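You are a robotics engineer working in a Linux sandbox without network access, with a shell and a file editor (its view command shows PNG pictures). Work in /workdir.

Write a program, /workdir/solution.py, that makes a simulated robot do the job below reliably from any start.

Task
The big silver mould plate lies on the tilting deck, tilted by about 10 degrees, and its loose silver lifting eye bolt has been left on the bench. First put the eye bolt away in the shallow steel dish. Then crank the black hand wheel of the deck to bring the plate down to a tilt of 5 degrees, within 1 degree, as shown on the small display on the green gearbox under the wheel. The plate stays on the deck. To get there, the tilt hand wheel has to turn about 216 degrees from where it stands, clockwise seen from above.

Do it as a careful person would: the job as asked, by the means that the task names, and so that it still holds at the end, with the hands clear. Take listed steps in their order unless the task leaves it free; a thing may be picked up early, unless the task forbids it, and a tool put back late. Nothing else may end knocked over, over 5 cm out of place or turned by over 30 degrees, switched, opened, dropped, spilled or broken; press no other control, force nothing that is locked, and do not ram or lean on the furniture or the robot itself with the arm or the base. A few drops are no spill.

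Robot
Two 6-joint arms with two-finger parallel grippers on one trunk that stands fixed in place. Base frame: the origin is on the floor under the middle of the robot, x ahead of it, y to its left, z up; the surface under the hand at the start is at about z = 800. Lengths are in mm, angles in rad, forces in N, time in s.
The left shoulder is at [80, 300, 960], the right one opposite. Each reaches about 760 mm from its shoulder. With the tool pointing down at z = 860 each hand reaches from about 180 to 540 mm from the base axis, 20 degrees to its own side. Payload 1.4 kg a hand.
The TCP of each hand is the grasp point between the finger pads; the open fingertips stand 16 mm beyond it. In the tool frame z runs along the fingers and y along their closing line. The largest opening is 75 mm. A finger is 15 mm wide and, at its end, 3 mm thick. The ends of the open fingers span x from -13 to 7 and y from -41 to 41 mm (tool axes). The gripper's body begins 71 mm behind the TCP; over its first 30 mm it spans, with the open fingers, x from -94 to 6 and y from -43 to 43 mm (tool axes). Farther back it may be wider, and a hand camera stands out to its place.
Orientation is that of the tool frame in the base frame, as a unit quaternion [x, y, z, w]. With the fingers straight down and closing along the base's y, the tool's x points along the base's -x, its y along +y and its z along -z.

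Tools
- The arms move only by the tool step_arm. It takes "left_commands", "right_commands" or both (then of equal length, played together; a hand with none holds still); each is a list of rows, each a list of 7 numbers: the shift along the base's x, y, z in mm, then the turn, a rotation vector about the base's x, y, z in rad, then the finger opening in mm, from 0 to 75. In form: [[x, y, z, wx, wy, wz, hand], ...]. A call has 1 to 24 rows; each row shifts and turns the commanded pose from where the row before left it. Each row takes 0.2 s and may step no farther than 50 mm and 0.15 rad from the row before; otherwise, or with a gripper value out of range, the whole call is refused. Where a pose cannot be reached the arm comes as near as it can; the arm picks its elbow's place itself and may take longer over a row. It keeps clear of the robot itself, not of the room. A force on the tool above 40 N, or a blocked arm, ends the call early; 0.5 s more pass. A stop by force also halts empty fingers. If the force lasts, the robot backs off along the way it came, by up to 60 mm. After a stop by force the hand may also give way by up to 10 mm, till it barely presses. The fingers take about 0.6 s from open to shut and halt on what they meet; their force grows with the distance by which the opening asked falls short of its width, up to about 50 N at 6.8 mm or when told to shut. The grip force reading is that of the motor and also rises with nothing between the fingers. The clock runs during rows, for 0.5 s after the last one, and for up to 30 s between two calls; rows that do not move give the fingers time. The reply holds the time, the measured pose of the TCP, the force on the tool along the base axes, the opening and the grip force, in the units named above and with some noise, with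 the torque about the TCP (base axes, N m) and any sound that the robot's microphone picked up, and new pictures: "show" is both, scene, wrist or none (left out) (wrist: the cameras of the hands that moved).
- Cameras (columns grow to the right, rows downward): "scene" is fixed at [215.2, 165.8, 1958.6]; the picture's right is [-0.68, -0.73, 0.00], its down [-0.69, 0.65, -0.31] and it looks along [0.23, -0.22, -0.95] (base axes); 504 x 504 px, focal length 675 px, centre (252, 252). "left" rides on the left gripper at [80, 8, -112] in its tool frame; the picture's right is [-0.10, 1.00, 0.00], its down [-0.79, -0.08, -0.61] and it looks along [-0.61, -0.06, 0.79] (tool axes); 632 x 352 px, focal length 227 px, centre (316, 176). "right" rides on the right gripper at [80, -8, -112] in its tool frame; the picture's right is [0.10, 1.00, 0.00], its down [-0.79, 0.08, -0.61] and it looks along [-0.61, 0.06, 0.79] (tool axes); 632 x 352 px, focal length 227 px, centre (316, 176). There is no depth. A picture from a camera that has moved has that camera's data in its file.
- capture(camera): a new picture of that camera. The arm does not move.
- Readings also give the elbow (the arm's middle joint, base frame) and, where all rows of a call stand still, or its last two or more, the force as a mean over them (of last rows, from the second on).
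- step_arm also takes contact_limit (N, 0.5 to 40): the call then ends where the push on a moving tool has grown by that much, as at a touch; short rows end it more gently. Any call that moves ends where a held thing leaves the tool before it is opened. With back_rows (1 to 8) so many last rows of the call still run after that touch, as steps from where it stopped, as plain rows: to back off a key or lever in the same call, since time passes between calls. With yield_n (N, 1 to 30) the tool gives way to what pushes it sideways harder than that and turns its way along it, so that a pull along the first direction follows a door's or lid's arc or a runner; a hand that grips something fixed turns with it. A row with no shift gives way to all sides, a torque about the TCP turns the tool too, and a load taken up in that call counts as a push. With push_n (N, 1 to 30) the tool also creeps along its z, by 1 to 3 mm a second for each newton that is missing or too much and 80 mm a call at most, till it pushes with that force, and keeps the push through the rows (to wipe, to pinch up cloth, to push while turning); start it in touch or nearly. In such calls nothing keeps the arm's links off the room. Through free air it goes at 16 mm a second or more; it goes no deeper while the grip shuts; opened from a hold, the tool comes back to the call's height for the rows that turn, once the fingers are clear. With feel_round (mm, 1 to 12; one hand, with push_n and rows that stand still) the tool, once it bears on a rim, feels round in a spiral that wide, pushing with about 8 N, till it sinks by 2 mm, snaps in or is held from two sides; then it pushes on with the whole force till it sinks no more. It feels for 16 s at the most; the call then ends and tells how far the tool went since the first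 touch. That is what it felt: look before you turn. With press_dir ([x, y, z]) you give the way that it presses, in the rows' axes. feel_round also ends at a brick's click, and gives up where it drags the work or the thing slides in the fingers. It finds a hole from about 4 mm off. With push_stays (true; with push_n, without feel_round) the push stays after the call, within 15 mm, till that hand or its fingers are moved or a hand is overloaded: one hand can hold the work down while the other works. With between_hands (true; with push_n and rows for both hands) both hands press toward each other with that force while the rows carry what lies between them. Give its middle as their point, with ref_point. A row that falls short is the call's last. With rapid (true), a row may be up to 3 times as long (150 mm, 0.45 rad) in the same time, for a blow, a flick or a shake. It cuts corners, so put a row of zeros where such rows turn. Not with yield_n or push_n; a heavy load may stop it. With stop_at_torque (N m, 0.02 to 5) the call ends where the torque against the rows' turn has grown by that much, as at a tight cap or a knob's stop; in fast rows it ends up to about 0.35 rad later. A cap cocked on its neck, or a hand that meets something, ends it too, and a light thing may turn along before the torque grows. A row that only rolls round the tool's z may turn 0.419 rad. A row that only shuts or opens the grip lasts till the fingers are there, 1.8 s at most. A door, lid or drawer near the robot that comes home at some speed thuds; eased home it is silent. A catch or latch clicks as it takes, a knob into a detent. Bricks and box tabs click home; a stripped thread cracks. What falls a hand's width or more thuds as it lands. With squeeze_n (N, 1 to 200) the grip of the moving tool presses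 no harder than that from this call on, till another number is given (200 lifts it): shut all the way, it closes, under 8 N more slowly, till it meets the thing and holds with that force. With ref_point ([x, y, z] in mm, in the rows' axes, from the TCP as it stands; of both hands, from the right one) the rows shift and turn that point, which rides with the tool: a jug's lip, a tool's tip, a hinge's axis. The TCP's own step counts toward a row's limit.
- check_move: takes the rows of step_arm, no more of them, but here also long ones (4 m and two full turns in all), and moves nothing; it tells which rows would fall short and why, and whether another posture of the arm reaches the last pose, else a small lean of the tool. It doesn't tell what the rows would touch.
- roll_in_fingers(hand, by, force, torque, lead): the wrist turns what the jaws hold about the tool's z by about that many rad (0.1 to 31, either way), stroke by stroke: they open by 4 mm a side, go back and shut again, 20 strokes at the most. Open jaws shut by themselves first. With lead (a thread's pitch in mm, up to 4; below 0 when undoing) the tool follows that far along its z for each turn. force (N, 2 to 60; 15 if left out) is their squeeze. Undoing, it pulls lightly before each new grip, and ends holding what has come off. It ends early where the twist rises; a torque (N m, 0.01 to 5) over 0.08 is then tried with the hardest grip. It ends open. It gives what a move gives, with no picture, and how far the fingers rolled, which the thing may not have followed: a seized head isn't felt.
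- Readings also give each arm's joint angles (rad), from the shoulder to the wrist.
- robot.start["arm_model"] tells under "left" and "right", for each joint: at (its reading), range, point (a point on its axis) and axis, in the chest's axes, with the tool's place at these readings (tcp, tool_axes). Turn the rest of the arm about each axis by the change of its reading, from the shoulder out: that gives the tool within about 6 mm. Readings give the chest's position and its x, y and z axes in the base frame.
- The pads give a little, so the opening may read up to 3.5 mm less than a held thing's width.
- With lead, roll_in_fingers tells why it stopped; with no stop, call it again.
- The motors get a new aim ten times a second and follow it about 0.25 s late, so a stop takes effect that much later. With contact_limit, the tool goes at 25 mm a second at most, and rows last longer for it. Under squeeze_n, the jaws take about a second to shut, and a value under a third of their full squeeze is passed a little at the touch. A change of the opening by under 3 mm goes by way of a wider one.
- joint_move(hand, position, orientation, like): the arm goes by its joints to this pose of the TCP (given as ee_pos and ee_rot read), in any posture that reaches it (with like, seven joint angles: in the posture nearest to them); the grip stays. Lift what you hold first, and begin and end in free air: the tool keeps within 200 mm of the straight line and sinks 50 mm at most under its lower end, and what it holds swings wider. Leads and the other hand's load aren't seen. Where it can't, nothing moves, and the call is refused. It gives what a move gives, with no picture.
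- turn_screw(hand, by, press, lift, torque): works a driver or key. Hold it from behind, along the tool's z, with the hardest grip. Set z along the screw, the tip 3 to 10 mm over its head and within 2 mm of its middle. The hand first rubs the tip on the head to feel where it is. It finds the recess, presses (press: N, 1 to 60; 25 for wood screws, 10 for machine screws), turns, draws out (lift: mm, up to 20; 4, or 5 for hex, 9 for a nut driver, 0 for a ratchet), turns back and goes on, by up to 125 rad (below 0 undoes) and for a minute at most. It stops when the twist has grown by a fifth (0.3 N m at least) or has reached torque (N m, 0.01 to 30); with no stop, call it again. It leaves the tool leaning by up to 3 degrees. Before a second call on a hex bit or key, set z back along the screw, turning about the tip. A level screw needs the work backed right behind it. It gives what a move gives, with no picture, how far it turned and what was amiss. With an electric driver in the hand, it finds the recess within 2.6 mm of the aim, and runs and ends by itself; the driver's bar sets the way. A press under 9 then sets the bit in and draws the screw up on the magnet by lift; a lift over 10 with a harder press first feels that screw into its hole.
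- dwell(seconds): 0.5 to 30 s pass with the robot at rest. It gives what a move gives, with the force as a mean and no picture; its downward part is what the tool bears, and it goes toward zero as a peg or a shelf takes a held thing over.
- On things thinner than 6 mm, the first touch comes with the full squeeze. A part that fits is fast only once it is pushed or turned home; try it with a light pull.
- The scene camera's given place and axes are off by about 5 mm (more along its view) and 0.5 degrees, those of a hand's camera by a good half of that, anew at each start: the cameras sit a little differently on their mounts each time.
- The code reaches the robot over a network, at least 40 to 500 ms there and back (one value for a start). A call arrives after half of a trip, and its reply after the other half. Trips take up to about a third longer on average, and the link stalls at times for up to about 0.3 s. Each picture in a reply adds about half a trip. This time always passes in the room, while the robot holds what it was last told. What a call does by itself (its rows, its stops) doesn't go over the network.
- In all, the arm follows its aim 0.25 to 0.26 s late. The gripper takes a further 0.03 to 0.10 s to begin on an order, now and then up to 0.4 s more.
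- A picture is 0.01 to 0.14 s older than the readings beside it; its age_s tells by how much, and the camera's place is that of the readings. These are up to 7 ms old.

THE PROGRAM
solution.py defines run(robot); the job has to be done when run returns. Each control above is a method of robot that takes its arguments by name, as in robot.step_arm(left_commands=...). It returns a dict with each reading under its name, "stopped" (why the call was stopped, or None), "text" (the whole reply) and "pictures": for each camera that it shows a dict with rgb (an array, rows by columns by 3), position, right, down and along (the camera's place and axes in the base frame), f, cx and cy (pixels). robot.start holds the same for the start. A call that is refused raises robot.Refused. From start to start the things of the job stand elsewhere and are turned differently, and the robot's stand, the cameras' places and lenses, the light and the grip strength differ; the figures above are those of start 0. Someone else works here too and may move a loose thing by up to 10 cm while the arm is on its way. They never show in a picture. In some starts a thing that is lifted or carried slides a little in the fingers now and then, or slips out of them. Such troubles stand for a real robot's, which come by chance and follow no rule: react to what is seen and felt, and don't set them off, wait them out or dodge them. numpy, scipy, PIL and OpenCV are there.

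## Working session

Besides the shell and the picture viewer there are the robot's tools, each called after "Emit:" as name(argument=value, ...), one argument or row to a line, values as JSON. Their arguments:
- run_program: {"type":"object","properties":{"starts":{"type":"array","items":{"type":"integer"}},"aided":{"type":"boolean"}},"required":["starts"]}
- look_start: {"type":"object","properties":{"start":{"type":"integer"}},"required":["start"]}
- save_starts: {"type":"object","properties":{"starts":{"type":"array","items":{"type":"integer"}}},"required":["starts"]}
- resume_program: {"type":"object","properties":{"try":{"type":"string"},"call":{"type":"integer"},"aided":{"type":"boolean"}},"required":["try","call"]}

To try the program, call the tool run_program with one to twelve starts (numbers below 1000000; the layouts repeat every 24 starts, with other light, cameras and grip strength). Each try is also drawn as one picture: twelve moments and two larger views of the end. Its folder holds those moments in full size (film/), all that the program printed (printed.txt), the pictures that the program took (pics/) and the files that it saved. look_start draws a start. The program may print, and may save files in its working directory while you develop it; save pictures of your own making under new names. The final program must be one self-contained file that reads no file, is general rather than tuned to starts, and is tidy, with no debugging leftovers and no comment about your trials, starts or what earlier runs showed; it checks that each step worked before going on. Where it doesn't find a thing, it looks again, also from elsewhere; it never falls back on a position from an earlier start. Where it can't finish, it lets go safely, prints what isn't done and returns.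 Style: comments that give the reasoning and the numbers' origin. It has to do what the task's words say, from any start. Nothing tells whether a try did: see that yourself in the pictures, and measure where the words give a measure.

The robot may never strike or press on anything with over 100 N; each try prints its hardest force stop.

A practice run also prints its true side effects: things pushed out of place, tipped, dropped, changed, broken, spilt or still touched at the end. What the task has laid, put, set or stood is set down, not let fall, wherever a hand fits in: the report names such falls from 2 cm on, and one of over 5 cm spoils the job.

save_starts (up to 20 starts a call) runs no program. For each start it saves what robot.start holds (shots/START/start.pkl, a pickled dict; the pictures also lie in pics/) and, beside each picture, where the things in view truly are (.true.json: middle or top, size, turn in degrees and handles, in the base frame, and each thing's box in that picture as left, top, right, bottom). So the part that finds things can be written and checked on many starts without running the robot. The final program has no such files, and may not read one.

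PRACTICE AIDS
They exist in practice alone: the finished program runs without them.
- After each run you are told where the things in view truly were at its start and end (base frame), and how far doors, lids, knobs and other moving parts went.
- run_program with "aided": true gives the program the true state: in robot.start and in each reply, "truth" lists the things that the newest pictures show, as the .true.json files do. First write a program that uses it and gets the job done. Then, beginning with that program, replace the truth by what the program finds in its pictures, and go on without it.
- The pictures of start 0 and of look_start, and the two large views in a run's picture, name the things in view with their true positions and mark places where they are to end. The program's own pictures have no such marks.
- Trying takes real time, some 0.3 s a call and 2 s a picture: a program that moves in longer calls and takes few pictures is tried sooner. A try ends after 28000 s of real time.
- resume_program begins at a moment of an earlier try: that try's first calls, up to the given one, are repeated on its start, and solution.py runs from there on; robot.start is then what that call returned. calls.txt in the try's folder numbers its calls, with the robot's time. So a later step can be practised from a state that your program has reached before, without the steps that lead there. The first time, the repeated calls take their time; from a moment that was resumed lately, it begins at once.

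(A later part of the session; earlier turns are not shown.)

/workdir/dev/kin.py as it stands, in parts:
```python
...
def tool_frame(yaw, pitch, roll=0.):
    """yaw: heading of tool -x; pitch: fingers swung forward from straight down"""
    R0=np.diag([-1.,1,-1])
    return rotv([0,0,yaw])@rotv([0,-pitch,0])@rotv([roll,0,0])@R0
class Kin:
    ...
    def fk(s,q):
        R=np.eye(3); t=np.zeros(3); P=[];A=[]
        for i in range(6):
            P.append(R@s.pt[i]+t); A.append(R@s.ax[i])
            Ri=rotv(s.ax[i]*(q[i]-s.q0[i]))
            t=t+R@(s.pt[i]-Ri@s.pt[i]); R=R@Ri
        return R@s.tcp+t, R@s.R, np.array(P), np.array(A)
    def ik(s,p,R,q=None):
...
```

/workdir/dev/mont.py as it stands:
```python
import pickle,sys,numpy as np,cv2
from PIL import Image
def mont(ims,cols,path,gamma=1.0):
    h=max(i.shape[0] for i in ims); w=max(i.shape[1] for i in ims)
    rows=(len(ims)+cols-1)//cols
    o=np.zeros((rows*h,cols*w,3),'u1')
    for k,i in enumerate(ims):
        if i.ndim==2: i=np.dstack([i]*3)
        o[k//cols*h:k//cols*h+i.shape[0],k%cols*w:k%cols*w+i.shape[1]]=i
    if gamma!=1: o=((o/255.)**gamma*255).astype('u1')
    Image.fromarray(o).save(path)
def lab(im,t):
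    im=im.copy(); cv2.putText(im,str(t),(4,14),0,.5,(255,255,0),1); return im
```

Emit:
run_program(
  starts=[0],
  aided=true,
)

```text
start 0: the program ran to its end; ended at 68 s after 42 calls; force stops 0; side effects: none; picture: runs/004_start0/film.png
truly, at the start (base frame, mm): eye bolt middle [334.0, -109.0, 804.0], turned -83.0 degrees; steel parts dish middle [587.0, -233.0, 821.0], turned -14.0 degrees; tilt hand wheel middle [546.0, 55.0, 1021.0], turned to 455.7 degrees (shut 0.0, open 2160.0); tilting deck middle [769.0, 530.0, 889.0], turned to 9.5 degrees (shut 0.0, open 45.0)
truly, at the end (base frame, mm): eye bolt middle [287.0, -165.0, 804.0], turned -102.0 degrees; steel parts dish middle [587.0, -233.0, 821.0], turned -14.0 degrees; tilt hand wheel middle [535.0, 68.0, 1021.0], turned to 344.1 degrees (shut 0.0, open 2160.0)
truly, parts that move: tilt hand wheel turns from 0 (shut) to 2160 (open) degrees: 455.7 at the start, 344.1 to 455.7 on the way, 344.1 at the end; tilting deck turns from 0 (shut) to 45 (open) degrees: 9.5 at the start, 9.5 to 9.5 on the way, 9.5 at the end
0.] f [-0.2  0.9 -1.6] w 0.1 38.7 None
t 34.5 cmd [ 577.5 -231.1  824.9] err [-0.1 -0.2 -0.4] rot [0. 0. 0.] f [-1.4  0.2  0.1] w 35.1 0.0 None
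t 35.9 cmd [ 577.5 -231.1  924.9] err [ 0.8 -0.4 -6. ] rot [-0.   0.5 -0. ] f [-2.8  0.2 -3.1] w 35.1 0.0 None
t 38.9 cmd [ 250. -340.  950.] err [ 5.4 -0.1  3.3] rot [-0.2 -0.8  0.1] f [4.6 0.6 1.9] w 75.1 0.0 None
t 40.3 cmd [ 380.  300. 1000.] err [-0.5  1.6 -7.1] rot [-0.   1.  -0.1] f [-0.4  0.6 -3.4] w 74.8 0.1 None
t 42.8 cmd [ 416.    70.4 1087. ] err [ 0.7 -1.3 -0. ] rot [-0.2  0.4  0.1] f [ 3.1 -3.2  3.8] w 74.8 0.0 None
t 44.2 cmd [ 497.    31.2 1062. ] err [-5.   0.3 -2.5] rot [0.3 0.6 0.3] f [-5.7  4.  -2.6] w 74.8 0.0 None
t 45.8 cmd [ 560.     0.6 1062. ] err [-2.2 -0.2  2.6] rot [-0.2 -0.3  0.3] f [-6.8  4.1 -3.6] w 74.8 0.0 None
t 50.0 cmd [ 560.     0.6 1062. ] err [1.4 4.4 2.2] rot [ 0.2 -0.6  0.7] f [-1.2  2.1  0. ] w 21.4 20.6 None
t 51.9 cmd [ 523.8    8.5 1062. ] err [26.1 -2.7  2.7] rot [-1.3 -4.6  0.9] f [16.8 -7.8 -0.1] w 21.2 20.1 None
   wheel 446.2 want 419.7 tcp-handle [8.9 0.8 7.7] [0.09, -0.26, -0.08]
t 53.7 cmd [ 499.1   36.2 1062. ] err [ 17.2 -14.    2. ] rot [-1.1 -3.9 -1.3] f [11.8 -7.9 -0.3] w 21.8 21.0 None
   wheel 414.3 want 383.7 tcp-handle [6.3 6.2 7. ] [0.15, -0.34, -0.15]
t 55.5 cmd [ 495.4   73.1 1062. ] err [  5.8 -34.1   1.6] rot [-1.5 -3.4 -6.2] f [ 11.  -11.9  -0.4] w 22.3 23.2 None
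   wheel 395.1 want 347.7 tcp-handle [5.2 9.  6.6] [0.36, -0.47, -0.17]
t 57.5 cmd [ 514.1  105.1 1062. ] err [-16.  -57.    0.8] rot [ -2.9  -1.6 -12.1] f [  1.9 -13.8   0.7] w 22.8 22.7 None
   wheel 386.7 want 311.7 tcp-handle [ 7.1 10.1  5.8] [0.56, -0.61, -0.04]
t 59.8 cmd [ 548.1  120.  1062. ] err [-49.9 -68.9   0.6] rot [ -3.9   3.4 -16.2] f [-16.1  -7.6   0.6] w 24.1 20.9 None
   wheel 384.2 want 275.7 tcp-handle [ 8.2 11.1  5.6] [0.32, -0.87, -0.24]
t 61.7 cmd [ 584.3  112.2 1062. ] err [-84.4 -62.    1.3] rot [ -3.9  10.1 -17.9] f [-28.7   1.2   3.5] w 25.6 23.8 None
   wheel 384.2 want 239.7 tcp-handle [ 9.9 10.2  6.3] [0.32, -0.98, -0.29]
t 63.5 cmd [ 584.3  112.2 1062. ] err [-58.5 -53.9  -4.1] rot [ -4.8   8.7 -13.9] f [-15.6  -2.    2. ] w 75.1 1.7 None
t 64.9 cmd [ 494.3  155.8 1082. ] err [-0.5 -6.4  0.3] rot [-1.1  0.7 -1.3] f [ 4.6 -1.   4. ] w 74.6 0.1 None
t 66.5 cmd [ 380.  120. 1050.] err [-0.   0.7 -1.2] rot [-0.3 -0.1 -0.4] f [ 1.1  1.1 -0.9] w 74.6 0.0 None
t 68.3 cmd [400.  65. 900.] err [ 1.3 -0.7  3.7] rot [-0.6 -0.2 -0.3] f [ 1.  -0.4  1.9] w 74.6 0.1 None
```

```bash
cd /workdir; head -48 runs/004_start0/printed.txt | cut -c1-170; python3 - <<'E'
import sys; sys.path.insert(0,'dev')
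from mont import *
L=pickle.load(open('runs/004_start0/log.pkl','rb'))
ims=[]
for t,r in L[1:]:
    c='left' if 'left' in r['pictures'] else 'right'
    if t in('h1','h2','down','shut','over','l1','l2','l3','lc3','ldisp'): ims.append(lab(r['pictures'][c]['rgb'],t))
mont(ims,2,'view/a.png',0.8)
E
```

```text
t 1.0 cmd [ 394. -300.  920.] err [-2.   0.  -5.8] rot [-0.1  0.9  0. ] f [-3.2  0.2 -2.8] w 75.0 0.0 None
t 4.5 cmd [ 335.7 -122.9  883.6] err [ 0.1 -2.4 -0.2] rot [-0.6  0.  -0.4] f [ 2.6 -0.2 -0.8] w 40.0 0.1 None
t 5.6 cmd [ 335.7 -122.9  838.6] err [ 2.3 -0.1  4.5] rot [-0.2 -0.8 -0.4] f [0.9 0.9 2.5] w 40.0 0.1 None
descend
t 6.8 cmd [ 335.7 -122.9  835.6] err [ 1.9 -0.2  4.3] rot [-0.2 -0.8 -0.4] f [ 0.4 -0.9  2.2] w 40.0 0.0 None
    tip [ 336.7 -114.2  826.3]
t 7.9 cmd [ 335.7 -122.9  832.6] err [ 2.6 -0.   3.9] rot [-0.2 -0.9 -0.4] f [1.3 0.  2. ] w 40.0 0.1 None
    tip [ 337.5 -114.   822.9]
t 9.1 cmd [ 335.7 -122.9  829.6] err [ 2.1 -0.   4.2] rot [-0.2 -0.8 -0.4] f [ 0.9 -0.1  0.8] w 40.0 0.0 None
    tip [ 336.9 -114.   820.2]
t 10.2 cmd [ 335.7 -122.9  826.6] err [2.1 0.1 4.7] rot [-0.2 -0.6 -0.3] f [0.4 0.5 1.7] w 40.0 0.0 None
    tip [ 336.9 -113.9  817.7]
t 11.4 cmd [ 335.7 -122.9  823.6] err [ 1.5 -0.5  3.6] rot [-0.3 -0.7 -0.4] f [-0.4 -0.4  1.7] w 40.0 0.1 None
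    tip [ 336.3 -114.5  813.6]
t 12.6 cmd [ 335.7 -122.9  820.6] err [ 1.2 -0.4  3.9] rot [-0.2 -0.6 -0.3] f [-1.2  0.2  1.2] w 40.0 0.0 None
    tip [ 336.  -114.4  810.9]
t 13.7 cmd [ 335.7 -122.9  817.6] err [ 1.8 -0.2  4.4] rot [-0.2 -0.8 -0.3] f [-0.1 -0.5  2. ] w 40.0 0.1 None
    tip [ 336.6 -114.2  808.4]
t 14.9 cmd [ 335.7 -122.9  814.6] err [ 1.6 -0.3  4.2] rot [-0.2 -0.8 -0.4] f [ 0.3 -0.8  2.5] w 40.0 0.1 None
    tip [ 336.4 -114.3  805.2]
t 16.0 cmd [ 335.7 -122.9  811.6] err [1.8 0.2 4.5] rot [-0.2 -0.8 -0.3] f [0.5 0.  2.5] w 40.0 0.0 None
    tip [ 336.6 -113.8  802.5]
t 17.2 cmd [ 335.7 -122.9  808.6] err [1.7 0.1 5.6] rot [-0.2 -0.8 -0.4] f [-0.1 -0.2  3.5] w 40.0 0.1 None
    tip [ 336.5 -113.9  800.6]
t 18.4 cmd [ 335.7 -122.9  805.6] err [1.6 0.2 8.5] rot [-0.2 -0.8 -0.4] f [-0.8 -0.7  6.7] w 40.0 0.5 None
    tip [ 336.4 -113.8  800.5]
t 19.5 cmd [ 335.7 -122.9  802.6] err [ 1.8  0.1 11.5] rot [-0.2 -0.8 -0.4] f [-1.4 -0.3  8.7] w 40.0 0.3 None
    tip [ 336.6 -113.9  800.5]
t 20.3 cmd [ 335.7 -122.9  802.6] err [ 1.8  0.1 11.5] rot [-0.2 -0.8 -0.4] f [-0.6 -1.7  8.7] w 40.0 0.3 None
t 21.4 cmd [ 335.7 -122.9  808.6] err [1.7 0.1 5.5] rot [-0.2 -0.8 -0.4] f [-0.5  0.2  3.9] w 40.0 0.1 None
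t 22.8 cmd [ 335.7 -122.9  808.6] err [-2.   1.1  5.2] rot [ 0.4  0.4 -0.1] f [-1.9 -1.2  2.5] w 0.1 38.2 None
t 24.4 cmd [ 335.7 -122.9  838.6] err [-3.4  0.5 -3.7] rot [-0.1  0.7  0. ] f [-0.4  0.2 -1.3] w 0.1 38.1 None
t 25.5 cmd [ 335.7 -122.9  883.6] err [-1.2 -0.  -4.4] rot [ 0.   0.7 -0.2] f [ 4.   0.8 -0.7] w 0.1 38.0 None
t 29.0 cmd [ 578.1 -234.1  878.6] err [-1.   2.5  5.1] rot [-0.1 -0.3  0.3] f [4.7 1.1 1.5] w 0.1 38.5 None
t 30.1 cmd [ 578.1 -234.1  838.6] err [0.4 2.4 8. ] rot [ 0.  -0.7  0.4] f [ 1.1 -0.7  3.3] w 0.1 38.3 None
t 31.9 cmd [ 578.1 -234.1  798.6] err [-0.6  3.  26.3] rot [-0.  -0.2  0.4] f [-0.8 -0.2 -0.7] w 0.1 38.4 stopped in row 6 (right hand): the force on the tool changed by 
clock: 31.9
left_ee_pos: [395.8, 303.2, 887.1]
left_ee_rot: [-0.001, 1.0, 0.003, -0.003]
left_wrist_force: [-0.1, -1.1, -0.5]
left_ft_torque: [0.0, -0.01, -0.02]
left_opening: 74.8
left_grip_force: 0.1
left_joint angles: [-0.007, 0.464, 0.0, 1.623, 1.059, 1.576, -0.005]
left_elbow: [197.2, 301.5, 1195.4]
right_ee_pos: [577.5, -231.1, 824.9]
right_ee_rot: [-0.065, 0.977, 0.013, 0.2]
right_wrist_force: [-0.8, -0.2, -0.7]
```

View /workdir/view/a.png

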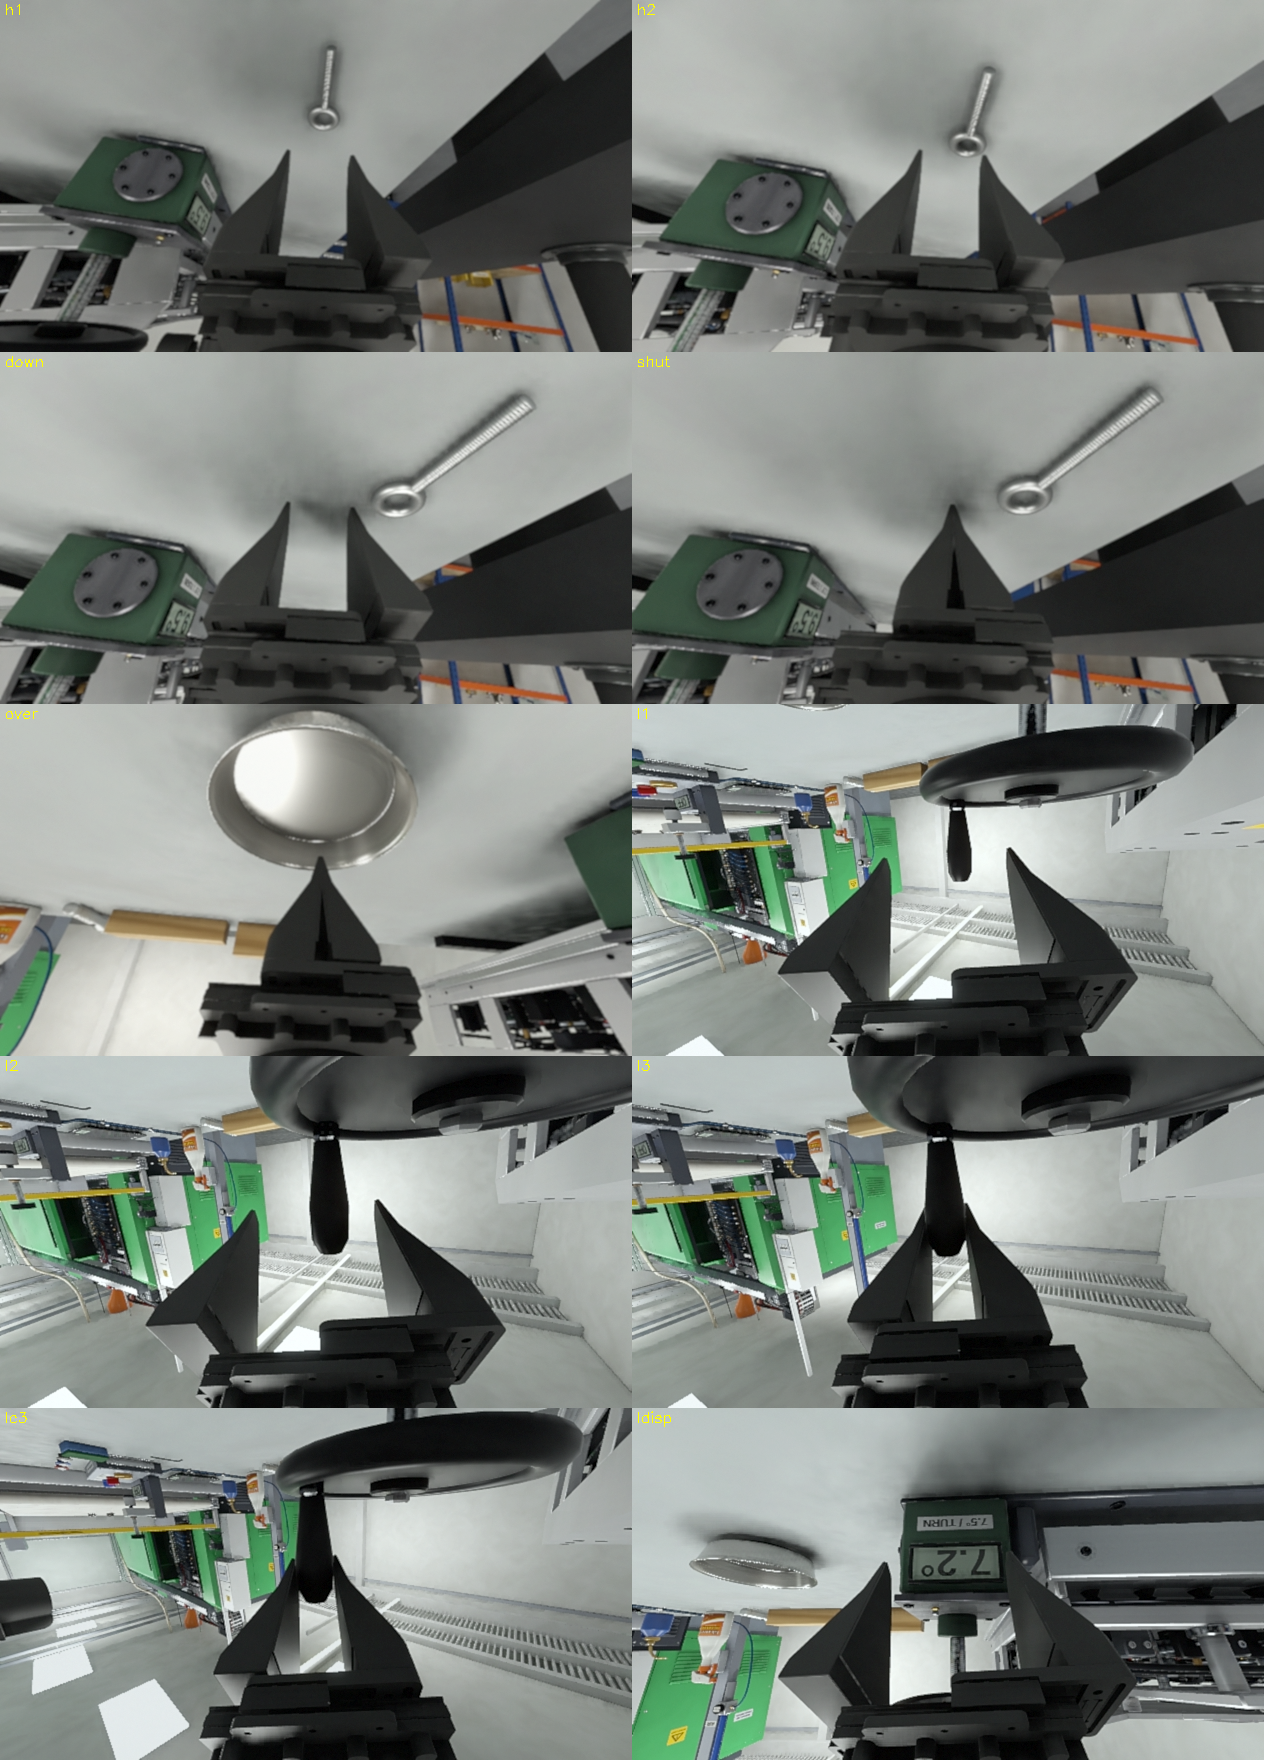

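```bash
cd /workdir; cat > dev/t2.py <<'E'
import pickle,sys; sys.path.insert(0,'dev')
from kin import *
np.set_printoptions(precision=3,suppress=True,linewidth=150)
L=dict(pickle.load(open('runs/004_start0/log.pkl','rb')))
K=Kin(L['start'],'left')
yaw=np.arctan2(65-300,545-60); R=tool_frame(yaw,1.1)
cm={'l2':[560,.6,1062],'l3':[560,.6,1062],'lc0':[523.8,8.5,1062],'lc1':[499.1,36.2,1062],'lc2':[495.4,73.1,1062],'lc3':[514.1,105.1,1062],'lc4':[548.1,120,1062],'lc5':[584.3,112.2,1062]}
for t,c in cm.items():
    r=L[t]; q=np.array(r['left_joint angles'])[[0,1,3,4,5,6]]
    qc,e=K.ik(np.array(c),R,q)
    x,Rx,P,A=K.fk(q)
    f=np.array(r['left_wrist_force']); tq=np.array(r['left_ft_torque'])
    tau=np.cross(A,x-P)@f/1000+A@tq
    print(t,'fk err',x-r['left_ee_pos'],'dq',q-qc,'\n      tau',tau,'k',tau/(q-qc))
E
python3 dev/t2.py; grep -n "stopped in" runs/004_start0/printed.txt; sed -n 48,62p runs/004_start0/printed.txt
```

```text
l2 fk err [-0.008 -0.464 -0.448] dq [ 0.005 -0.01   0.011 -0.007  0.007  0.006] 
      tau [-0.07   1.141  2.614  1.816  0.127 -0.026] k [ -15.232 -111.44   229.771 -244.441   17.241   -4.018]
l3 fk err [ 0.286  0.104 -0.414] dq [-0.004 -0.006  0.007 -0.006  0.012 -0.003] 
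      tau [-0.679 -0.232  0.274  0.303  0.195 -0.054] k [153.605  37.184  42.08  -53.796  15.913  20.795]
lc0 fk err [0.343 0.148 0.004] dq [-0.019  0.05  -0.011 -0.124  0.006 -0.023] 
      tau [-1.036  1.808 -2.721 -2.56   0.092 -0.208] k [ 55.736  36.318 250.638  20.669  14.252   8.863]
lc1 fk err [ 0.068 -0.418  0.074] dq [ 0.005  0.049 -0.013 -0.108 -0.007 -0.027] 
      tau [ 0.472  1.43  -2.241 -2.051 -0.25  -0.251] k [ 92.529  28.9   176.895  19.078  33.434   9.441]
lc2 fk err [ 0.226  0.135 -0.624] dq [ 0.036  0.051 -0.011 -0.104 -0.061 -0.037] 
      tau [ 2.552  1.569 -2.494 -2.243 -0.68  -0.388] k [ 70.317  30.75  231.316  21.504  11.133  10.496]
lc3 fk err [ 0.171 -0.186 -0.049] dq [ 0.075  0.027  0.006 -0.077 -0.137 -0.028] 
      tau [ 5.607  0.176 -1.861 -1.524 -1.395 -0.336] k [  75.053    6.628 -314.712   19.799   10.208   12.015]
lc4 fk err [ 0.277 -0.3   -0.564] dq [ 0.098 -0.026  0.017  0.045 -0.204 -0.014] 
      tau [ 7.581 -2.14   0.905  0.991 -2.55  -0.133] k [77.684 81.    53.281 21.87  12.49   9.538]
lc5 fk err [ 0.476 -0.446 -0.209] dq [ 0.088 -0.085  0.025  0.206 -0.258 -0.01 ] 
      tau [ 6.941 -5.244  1.849  3.21  -2.818 -0.114] k [78.774 61.951 73.742 15.595 10.934 11.987]
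36:t 31.9 cmd [ 578.1 -234.1  798.6] err [-0.6  3.  26.3] rot [-0.  -0.2  0.4] f [-0.8 -0.2 -0.7] w 0.1 38.4 stopped in row 6 (right hand): the force on the tool changed by as much as was asked; the commanded pose now lies on the row's line, as far along as the tool got
57:stopped in row 6 (right hand): the force on the tool changed by as much as was asked; the commanded pose now lies on the row's line, as far along as the tool got
right_wrist_force: [-0.8, -0.2, -0.7]
right_ft_torque: [0.0, -0.03, 0.0]
right_opening: 0.1
right_grip_force: 38.4
right_joint angles: [0.133, 0.883, 0.0, 1.185, 0.668, 1.571, 0.0]
right_elbow: [282.8, -274.4, 1127.8]
right joints allow a turn about the tool's z of: [2.094, -2.094]
chest position: [0.2, -0.1, 959.9]
chest axes: [[1.0, 0.0, 0.0], [0.0, 1.0, 0.0], [0.0, 0.0, 1.0]]
stopped in row 6 (right hand): the force on the tool changed by as much as was asked; the commanded pose now lies on the row's line, as far along as the tool got
    tip [ 586.5 -229.9  811.4]
t 33.1 cmd [ 577.5 -231.1  824.9] err [0. 0. 0.] rot [0. 0. 0.] f [-0.2  0.9 -1.6] w 0.1 38.7 None
t 34.5 cmd [ 577.5 -231.1  824.9] err [-0.1 -0.2 -0.4] rot [0. 0. 0.] f [-1.4  0.2  0.1] w 35.1 0.0 None
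t 35.9 cmd [ 577.5 -231.1  924.9] err [ 0.8 -0.4 -6. ] rot [-0.   0.5 -0. ] f [-2.8  0.2 -3.1] w 35.1 0.0 None
t 38.9 cmd [ 250. -340.  950.] err [ 5.4 -0.1  3.3] rot [-0.2 -0.8  0.1] f [4.6 0.6 1.9] w 75.1 0.0 None
```

```bash
cd /workdir; cat > dev/vis0.py <<'E'
import numpy as np, cv2
def project(pic,P):
    d=np.asarray(P,float)-pic['position']; z=d@pic['along']
    return np.stack([pic['cx']-.5+pic['f']*(d@pic['right'])/z, pic['cy']-.5+pic['f']*(d@pic['down'])/z],-1), z
def plane(pic,o,u,v,nu,nv,img=None):
    P=np.asarray(o,float)+(np.arange(nu)-(nu-1)/2)[None,:,None]*np.asarray(u,float)+(np.arange(nv)-(nv-1)/2)[:,None,None]*np.asarray(v,float)
    uv,z=project(pic,P); uv=uv.astype('f4'); uv[z<=0]=-99
    return cv2.remap(pic['rgb'] if img is None else img,uv[...,0],uv[...,1],cv2.INTER_CUBIC)
E
cat > dev/t3.py <<'E'
import sys,json; sys.path.insert(0,'dev')
from mont import *; from vis0 import *
B=[];D=[];W=[]
for i in range(24):
    s=pickle.load(open(f'shots/{i}/start.pkl','rb')); p=s['pictures']['scene']
    t={x['name']:x for x in json.load(open(f'shots/{i}/pics/000_scene.true.json'))['things']}
    b=t['eye bolt']; a=np.radians(b['yaw']); u=np.array([np.cos(a),np.sin(a),0]); v=np.array([np.sin(a),-np.cos(a),0])
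    B.append(lab(plane(p,b['centre'],u*.7,v*.7,190,110),i))
    d=t['steel parts dish']['centre']; D.append(plane(p,[d[0],d[1],842],[0,-1.1,0],[-1.1,0,0],190,190))
    w=t['tilt hand wheel']['pivot']; W.append(plane(p,[w[0],w[1],1005],[0,-1.1,0],[-1.1,0,0],190,190))
mont(B,8,'/tmp/b.png');mont(D,8,'/tmp/d.png');mont(W,8,'/tmp/w.png',.6)
Image.fromarray(np.vstack([np.array(Image.open(f'/tmp/{k}.png')) for k in 'bdw'])).save('view/a.png')
E
python3 dev/t3.py; python3 -c "import matplotlib; print(matplotlib.get_data_path())"; fc-list 2>/dev/null | head; find / -name "*.ttf" 2>/dev/null | head
```

```text
  File "<string>", line 1, in <module>
    import matplotlib; print(matplotlib.get_data_path())
    ^^^^^^^^^^^^^^^^^
ModuleNotFoundError: No module named 'matplotlib'
```

View /workdir/view/a.png

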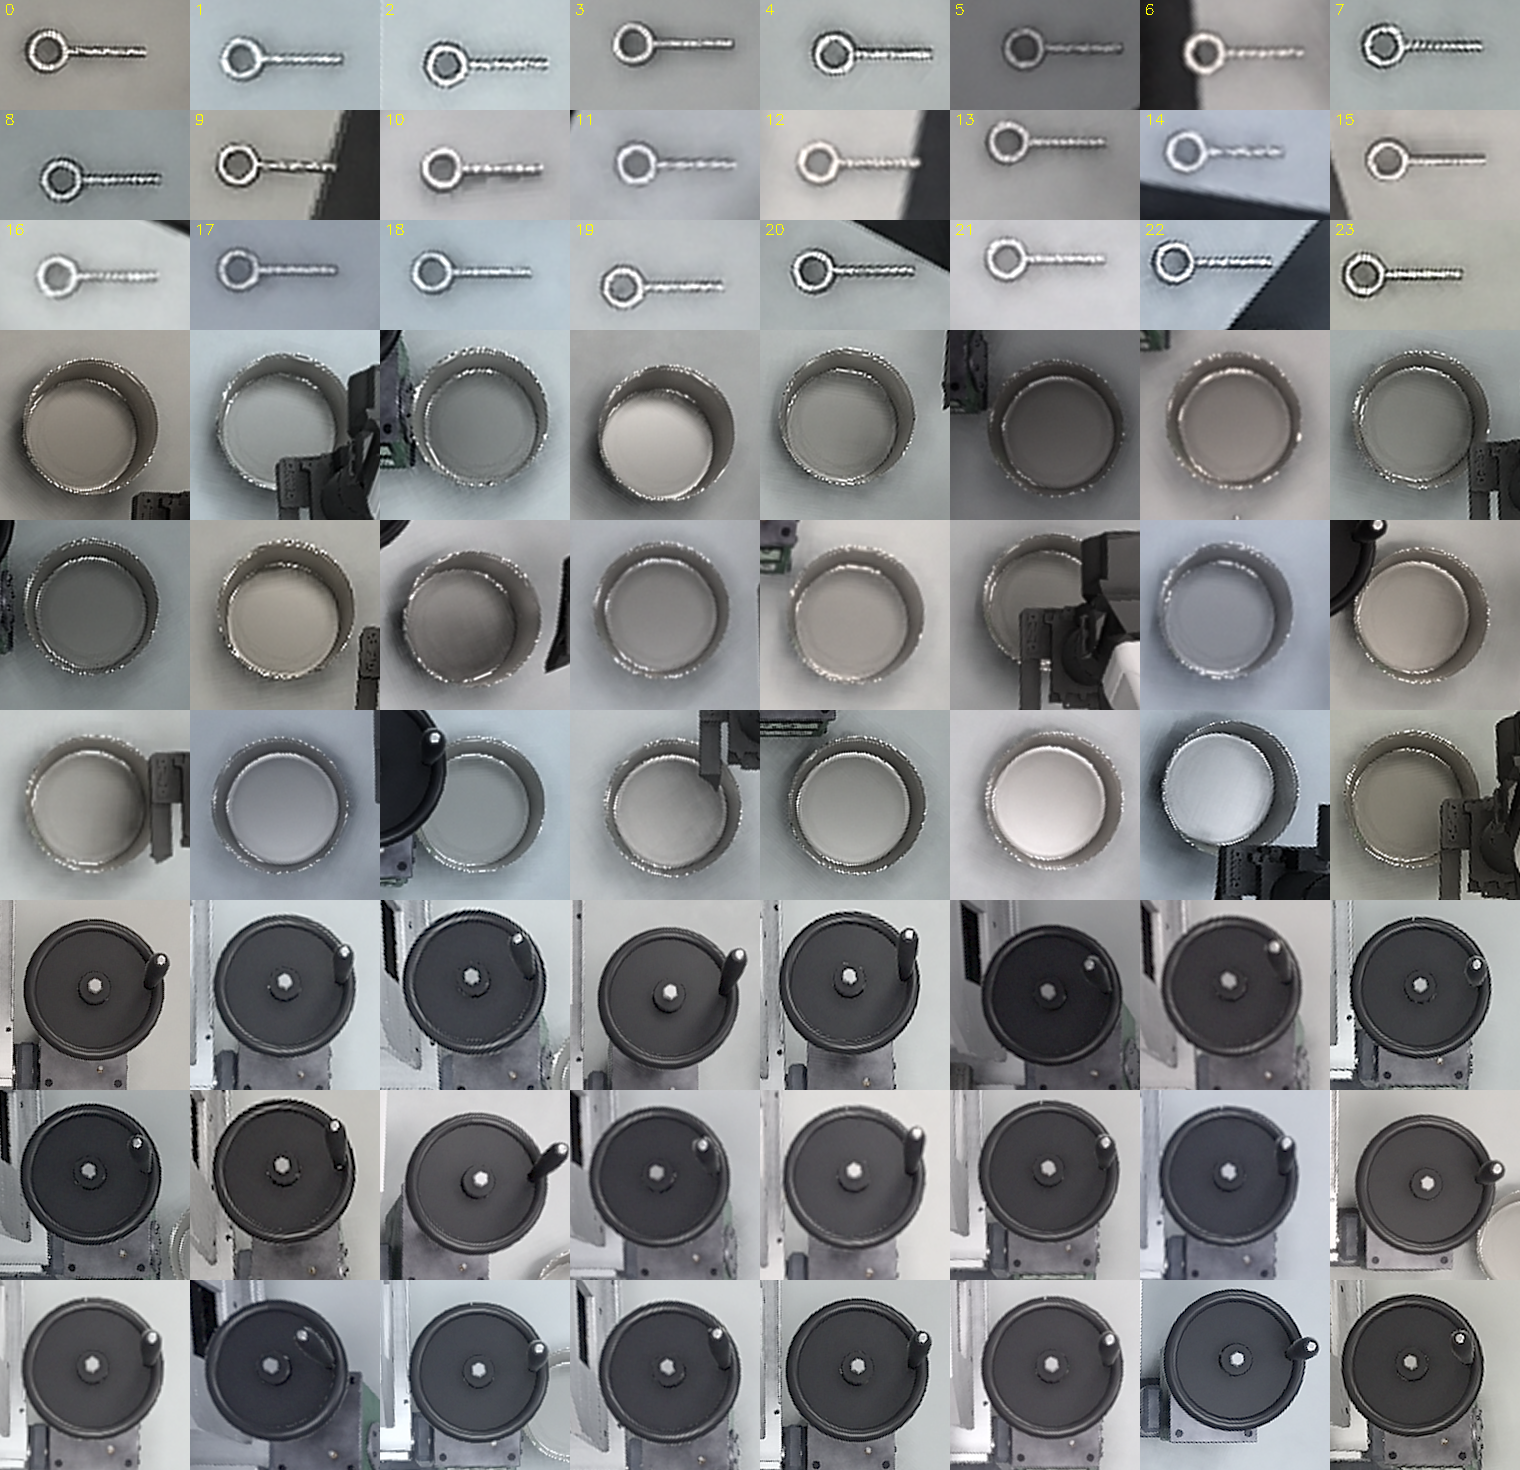

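Emit:
save_starts(
  starts=[24,25,26,27,28,29,30,31,32,33,34,35,36,37,38,39,40,41,42,43],
)

```text
shots/24: start.pkl, pics/000_scene.true.json, pics/000_right.true.json, pics/000_left.true.json
shots/25: start.pkl, pics/000_scene.true.json, pics/000_right.true.json, pics/000_left.true.json
shots/26: start.pkl, pics/000_scene.true.json, pics/000_right.true.json, pics/000_left.true.json
shots/27: start.pkl, pics/000_scene.true.json, pics/000_right.true.json, pics/000_left.true.json
shots/28: start.pkl, pics/000_scene.true.json, pics/000_right.true.json, pics/000_left.true.json
shots/29: start.pkl, pics/000_scene.true.json, pics/000_right.true.json, pics/000_left.true.json
shots/30: start.pkl, pics/000_scene.true.json, pics/000_right.true.json, pics/000_left.true.json
shots/31: start.pkl, pics/000_scene.true.json, pics/000_right.true.json, pics/000_left.true.json
shots/32: start.pkl, pics/000_scene.true.json, pics/000_right.true.json, pics/000_left.true.json
shots/33: start.pkl, pics/000_scene.true.json, pics/000_right.true.json, pics/000_left.true.json
shots/34: start.pkl, pics/000_scene.true.json, pics/000_right.true.json, pics/000_left.true.json
shots/35: start.pkl, pics/000_scene.true.json, pics/000_right.true.json, pics/000_left.true.json
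shots/36: start.pkl, pics/000_scene.true.json, pics/000_right.true.json, pics/000_left.true.json
shots/37: start.pkl, pics/000_scene.true.json, pics/000_right.true.json, pics/000_left.true.json
shots/38: start.pkl, pics/000_scene.true.json, pics/000_right.true.json, pics/000_left.true.json
shots/39: start.pkl, pics/000_scene.true.json, pics/000_right.true.json, pics/000_left.true.json
shots/40: start.pkl, pics/000_scene.true.json, pics/000_right.true.json, pics/000_left.true.json
shots/41: start.pkl, pics/000_scene.true.json, pics/000_right.true.json, pics/000_left.true.json
shots/42: start.pkl, pics/000_scene.true.json, pics/000_right.true.json, pics/000_left.true.json
shots/43: start.pkl, pics/000_scene.true.json, pics/000_right.true.json, pics/000_left.true.json
```

```bash
cd /workdir; mkdir -p src; cat > src/vision.py <<'E'
import numpy as np, cv2
BENCH_Z=800.
def project(pic, points):
    d = np.asarray(points, float) - pic["position"]
    depth = np.maximum(d @ pic["along"], 1e-3)
    return (pic["cx"] - 0.5 + pic["f"] * (d @ pic["right"]) / depth,
            pic["cy"] - 0.5 + pic["f"] * (d @ pic["down"]) / depth)

def shade(pic):
    return np.log(pic["rgb"].astype(np.float32).mean(axis=2) + 10)

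def sample(pic, image, points):
    u, v = project(pic, points)
    u = np.clip(u, -9, 2000).astype(np.float32); v = np.clip(v, -9, 2000).astype(np.float32)
    seen = (u >= 0) & (v >= 0) & (u <= image.shape[1] - 1) & (v <= image.shape[0] - 1)
    return cv2.remap(image, u, v, cv2.INTER_LINEAR, borderMode=cv2.BORDER_REPLICATE), seen

def grid(middle, half, step):
    n=int(half/step)
    k = np.arange(-n, n+1) * step
    x, y = np.meshgrid(k, k)
    return np.dstack([x, y, 0*x]) + middle

def blur(image, sigma):
    return cv2.GaussianBlur(image, (0, 0), sigma)

def peak(score):
    return np.unravel_index(np.argmax(score), score.shape)

def correlate(image, kernel):
    return cv2.filter2D(image.astype(np.float32), -1, kernel.astype(np.float32), borderType=cv2.BORDER_CONSTANT)

def match(image, kernel, weight, floor):
    """weighted normalised correlation"""
    w = weight / weight.sum()
    k = kernel - (w * kernel).sum()
    k = k / np.sqrt((w * k * k).sum())
    spread = correlate(image * image, w) - correlate(image, w) ** 2
    return correlate(image, w * k) / np.sqrt(np.maximum(spread, 0) + floor ** 2)

def find_wheel(pic, HUB_Z=1020, CAP_Z=1088):
    S=shade(pic)
    pts = grid([550, 0, 1010], 400, 2.)
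    view, seen = sample(pic, S, pts)
    r = np.linalg.norm(grid(0, 90, 2.), axis=2)
    dark = np.clip(view - np.percentile(view[seen], 75), -1., -.3)
    score = match(dark, 1. * (r > 76), 1. * (r > 16) * (r < 88), .05)
    hub = match(view, 1. * (r < 7), 1. * (r < 40), .05)
    s=np.minimum(cv2.dilate(score, np.ones((7, 7))), hub) * seen
    i = peak(s); q=s[i]
    rough=pts[i]
    def spot(z, half, ring):
        pts = grid([rough[0], rough[1], z], half, .5)
        view, _ = sample(pic, S, pts)
        r = np.linalg.norm(grid(0, 12, .5), axis=2)
        return pts, match(view, np.exp(-(r / ring) ** 2), 1. * (r < 1.8*ring), .1)
    pts, s = spot(HUB_Z, 30, 6.5)
    centre = pts[peak(s)]
    pts, s = spot(CAP_Z, 100, 5.)
    s = s * np.exp(-((np.linalg.norm((pts - centre)[..., :2], axis=2) - 60) / 12) ** 2)
    return centre, pts[peak(s)], q, s.max()

def bolt_kernel(yaw, step):
    g = grid(0, 50, step)
    a = g @ [np.cos(yaw), np.sin(yaw), 0] + 24      # from the eye's middle, along the shank
    b = g @ [-np.sin(yaw), np.cos(yaw), 0]
    d = np.minimum(abs(np.hypot(a, b) - 12.5), np.hypot(a - np.clip(a, 14, 62), b))
    return np.exp(-(d / 2.8) ** 2) - .5*np.exp(-((d-5.5) / 2.5) ** 2), 1. * (d < 11)

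def find_bolt(pic, middle, half, step=1.25):
    pts = grid([middle[0], middle[1], BENCH_Z + 5], half, step)
    view, seen = sample(pic, shade(pic), pts)
    ridge = np.clip(blur(view, 1.2 / step) - blur(view, 4. / step), -.15, .15) * seen
    best = (0, None, None)
    for yaw in np.radians(np.arange(0, 360, 6)):
        s = match(ridge, *bolt_kernel(yaw, step), .02)
        if s.max() > best[0]:
            best = (s.max(), pts[peak(s)], yaw)
    return best

def circle_votes(pic, S, pts, radius, step, width):
    view, seen = sample(pic, S, pts)
    gy, gx = np.gradient(blur(view, 1.2 / step), step)
    g = (gx + 1j * gy) ** 2
    g = g / (abs(g) + .008 ** 2) * seen
    k = grid(0, radius + 3*width, step); z = k[..., 0] + 1j * k[..., 1]
    w = np.exp(-((abs(z) - radius) / width) ** 2)
    t = w / w.sum() * np.exp(2j * np.angle(z))
    return correlate(g.real, t.real) + correlate(g.imag, t.imag)

def find_dish(pic, middle, half, step=1.5, R1=74, R2=62, Z2=803):
    S=shade(pic)
    pts = grid([middle[0], middle[1], BENCH_Z + 42], half, step)
    rim = circle_votes(pic, S, pts, R1, step, 2.5)
    floor = circle_votes(pic, S, pts + [0, 0, Z2-842], R2, step, 2.5)
    s = (rim + floor) / 2
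    i=peak(s)
    s2=np.where(np.linalg.norm(pts-pts[i],axis=2)>30,s,0)
    return s[i], pts[i], rim[i], floor[i], s2.max()
E
cat > dev/t4.py <<'E'
import sys,json,os,time; sys.path[:0]=['dev','src']
from mont import *; from vision import *
np.set_printoptions(precision=1,suppress=True,linewidth=150)
rows=[]
for i in sorted(map(int,os.listdir('shots'))):
    s=pickle.load(open(f'shots/{i}/start.pkl','rb')); p=s['pictures']['scene']
    t={x['name']:x for x in json.load(open(f'shots/{i}/pics/000_scene.true.json'))['things']}
    t0=time.time()
    c,h,q,q2=find_wheel(p); w=t['tilt hand wheel']
    b=find_bolt(p,[420,-100],330); d=find_dish(p,[480,-150],380)
    tb=t['eye bolt']
    rel=(h-c)[:2]; rows.append((rel-[6,-60], (c-p['position'])[:2]/(c-p['position'])[2],(h-p['position'])[:2]/(h-p['position'])[2],(c-w['pivot'])[:2]))
    print(i,'W',(c-w['pivot'])[:2],rel,f'{q:.2f} {q2:.2f} | B {b[0]:.2f}',(b[1]-tb['centre'])[:2],round((np.degrees(b[2])-tb['yaw']+180)%360-180),f'| D {d[0]:.2f}',(d[1]-t['steel parts dish']['centre'])[:2],f'{d[2]:.2f} {d[3]:.2f} next {d[4]:.2f}', f'{time.time()-t0:.1f}s')
A=np.array([[r[1][k],r[2][k]] for r in rows for k in(0,1)]); y=np.array([r[0][k] for r in rows for k in (0,1)])
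print(np.linalg.lstsq(A[:,1:],y,rcond=None)[0],np.linalg.lstsq(A[:,:1],np.array([r[3][k] for r in rows for k in (0,1)]),rcond=None)[0])
E
python3 dev/t4.py
```

```text
0 W [5.  1.5] [  0.  -58.5] 0.77 0.68 | B 0.45 [ 271. -286.] 11 | D 0.73 [-8.  18.5] 0.73 0.72 next 0.53 3.1s
1 W [9. 0.] [  0.5 -60. ] 0.74 0.69 | B 0.50 [ 161. -292.] 37 | D 0.55 [106.5 335.5] 0.75 0.36 next 0.55 2.9s
2 W [13.  0.] [  2.5 -62. ] 0.69 0.78 | B 0.50 [ 351.5 -257.2] -91 | D 0.58 [12.5 -5.5] 0.54 0.63 next 0.47 2.6s
3 W [-4.  -3.5] [  0.  -57.5] 0.73 0.57 | B 0.52 [-5.5 -6.5] -2 | D 0.68 [-12.   -3.5] 0.66 0.71 next 0.51 2.6s
4 W [11.5  6. ] [ -2.  -59.5] 0.70 0.62 | B 0.46 [8.5 4.2] 0 | D 0.66 [ 0.  19.5] 0.69 0.63 next 0.50 2.7s
5 W [-1.  -7.5] [  2.5 -62. ] 0.71 0.79 | B 0.60 [ -2.2 -11. ] 1 | D 0.68 [  0. -11.] 0.55 0.80 next 0.47 2.7s
6 W [9.  3.5] [  1.5 -62.5] 0.74 0.83 | B 0.66 [3.  0.5] -2 | D 0.68 [8.5 2. ] 0.61 0.75 next 0.45 2.5s
7 W [7.  4.5] [  3.  -59.5] 0.76 0.73 | B 0.48 [-147.8 -303. ] 50 | D 0.58 [ 1.5 22.5] 0.64 0.53 next 0.55 2.5s
8 W [10.5  4. ] [  3. -61.] 0.74 0.71 | B 0.46 [  77.8 -227.2] -84 | D 0.63 [11.   3.5] 0.57 0.70 next 0.48 2.5s
9 W [13.  1.] [ -0.5 -61. ] 0.71 0.70 | B 0.49 [ 168.2 -191.2] 158 | D 0.62 [-0.5  9. ] 0.60 0.64 next 0.45 2.7s
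10 W [ 1.  -1.5] [  2. -56.] 0.74 0.48 | B 0.70 [-2.   1.5] 0 | D 0.66 [-2. 18.] 0.72 0.59 next 0.48 2.6s
11 W [8.  5.5] [  2.5 -62. ] 0.75 0.79 | B 0.58 [3.5 1. ] -2 | D 0.70 [9. 3.] 0.66 0.74 next 0.48 2.5s
12 W [8. 1.] [  0.5 -60.5] 0.76 0.56 | B 0.55 [ 1.5 -2.5] 1 | D 0.64 [-11.   8.] 0.70 0.58 next 0.47 2.5s
13 W [14.  -4.5] [  3. -59.] 0.77 0.73 | B 0.69 [14.8 -7.5] -1 | D 0.49 [141.5 306.5] 0.75 0.23 next 0.40 2.6s
14 W [9.  6.5] [  0.5 -59.5] 0.80 0.65 | B 0.50 [ 7.5 10. ] -3 | D 0.65 [-6. 22.] 0.72 0.58 next 0.50 3.7s
15 W [-0.5 -0.5] [  3.5 -56.5] 0.81 0.68 | B 0.54 [-1.2  1.8] -1 | D 0.66 [3.5 1.5] 0.54 0.78 next 0.48 3.2s
16 W [6.5 3. ] [  2.  -60.5] 0.78 0.66 | B 0.54 [ 1.5 -2.2] 1 | D 0.61 [-5.5 15.5] 0.67 0.56 next 0.48 2.4s
17 W [4.5 8.5] [  1. -64.] 0.65 0.75 | B 0.56 [0.  8.5] -2 | D 0.72 [-1.5  9. ] 0.61 0.83 next 0.41 2.6s
18 W [ 2. -4.] [  2.5 -58.5] 0.80 0.71 | B 0.49 [ 3.  -6.2] 2 | D 0.53 [ 0.5 -3.5] 0.46 0.60 next 0.48 2.6s
19 W [ 2.5 -5. ] [  2. -62.] 0.74 0.80 | B 0.51 [ 321.2 -300.5] -86 | D 0.64 [-0.5 -9. ] 0.58 0.70 next 0.48 2.5s
20 W [ 5.  -2.5] [  1.5 -59. ] 0.74 0.68 | B 0.45 [ 327.8 -286.5] 164 | D 0.73 [ 0.  -4.5] 0.64 0.83 next 0.48 2.7s
21 W [ 7. -8.] [  3. -60.] 0.78 0.77 | B 0.60 [  7.  -10.5] 0 | D 0.70 [  4. -12.] 0.56 0.85 next 0.51 2.7s
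22 W [15.5  1. ] [  3.5 -56.5] 0.77 0.68 | B 0.46 [-150.  -371.2] -130 | D 0.68 [17.5  2.5] 0.55 0.80 next 0.55 2.7s
23 W [ 9.5 13. ] [  2. -62.] 0.72 0.62 | B 0.51 [-215.  -385.2] -92 | D 0.51 [-1.5 27. ] 0.54 0.49 next 0.44 2.9s
24 W [11. -8.] [  1.5 -58.5] 0.74 0.63 | B 0.51 [386. 284.] -97 | D 0.72 [1.  0.5] 0.73 0.70 next 0.49 2.7s
25 W [  1.  -17.5] [  2.5 -60. ] 0.76 0.70 | B 0.56 [ -1.5 -23.2] 1 | D 0.59 [-4.5 -6.5] 0.64 0.54 next 0.48 2.7s
26 W [-5.5  9.5] [  3.5 -62.5] 0.73 0.71 | B 0.47 [192.8 120.2] 11 | D 0.68 [-5.5  9.5] 0.58 0.78 next 0.48 2.7s
27 W [ 0.  -1.5] [  2.5 -60.5] 0.75 0.79 | B 0.58 [-1.8 -5.2] -2 | D 0.66 [-18.    2.5] 0.70 0.62 next 0.48 2.6s
28 W [9.5 4. ] [ -1. -57.] 0.70 0.54 | B 0.60 [4.8 6.8] 0 | D 0.66 [ 4.5 25.5] 0.73 0.58 next 0.50 2.7s
29 W [9. 7.] [ -1.5 -59. ] 0.74 0.58 | B 0.69 [5.2 9. ] 1 | D 0.71 [-3.  20.5] 0.71 0.72 next 0.51 2.7s
30 W [-1.  -0.5] [ -1. -59.] 0.74 0.66 | B 0.51 [-32.  -24.5] -92 | D 0.65 [-2. -1.] 0.57 0.73 next 0.46 2.8s
31 W [ 1.5 -6. ] [ -1.  -58.5] 0.79 0.56 | B 0.50 [12.2 32. ] 104 | D 0.75 [-12.   9.] 0.75 0.74 next 0.50 2.7s
32 W [2.5 0. ] [  3. -62.] 0.74 0.76 | B 0.46 [ 224. -311.] -90 | D 0.71 [ 0.5 -2.5] 0.64 0.78 next 0.51 3.1s
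33 W [-6. 11.] [  0.5 -62. ] 0.73 0.82 | B 0.50 [-6.8 10. ] 2 | D 0.64 [-26.   13.5] 0.66 0.62 next 0.50 2.9s
34 W [-3.5  0. ] [  4.5 -61. ] 0.79 0.76 | B 0.63 [-4.5 -2.2] 0 | D 0.62 [-12.5   7.5] 0.61 0.63 next 0.49 2.7s
35 W [7. 9.] [ -1.5 -59. ] 0.73 0.59 | B 0.46 [1.  7.2] 4 | D 0.73 [-6.  22.5] 0.74 0.72 next 0.50 2.9s
36 W [9. 4.] [ -2. -61.] 0.75 0.54 | B 0.50 [  42.8 -316.2] 163 | D 0.64 [-12.5   3.5] 0.67 0.62 next 0.44 2.8s
37 W [11.5  6. ] [ -1.5 -59.5] 0.76 0.54 | B 0.50 [ 339.8 -175. ] 29 | D 0.48 [182. 338.] 0.55 0.42 next 0.42 2.9s
38 W [-6.5 16. ] [  3.5 -60. ] 0.77 0.68 | B 0.46 [ 216.2 -323.8] -93 | D 0.67 [-13.5  29.5] 0.75 0.58 next 0.49 3.6s
39 W [-4.   7.5] [  2.  -59.5] 0.77 0.72 | B 0.46 [ 332.5 -269.5] -163 | D 0.64 [-16.   19.5] 0.74 0.55 next 0.48 3.4s
40 W [13.5 -4.5] [  4.  -57.5] 0.71 0.63 | B 0.60 [10.2 -7.2] 1 | D 0.68 [15.5 14. ] 0.79 0.56 next 0.47 2.9s
41 W [13.5 -1.5] [  0.5 -59.5] 0.76 0.62 | B 0.48 [ 7.5 -1.5] -2 | D 0.66 [ 9. -6.] 0.59 0.74 next 0.49 2.6s
42 W [-6.5  1.5] [  4.5 -61.5] 0.75 0.77 | B 0.59 [-9.5 -3.8] 2 | D 0.69 [-8.5 -0.5] 0.63 0.76 next 0.48 2.8s
43 W [-3.  3.] [ -0.5 -58.5] 0.72 0.57 | B 0.55 [-13.8   4.5] -2 | D 0.69 [-20.  21.] 0.76 0.62 next 0.50 2.8s
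[10.3] [-11.4]
```

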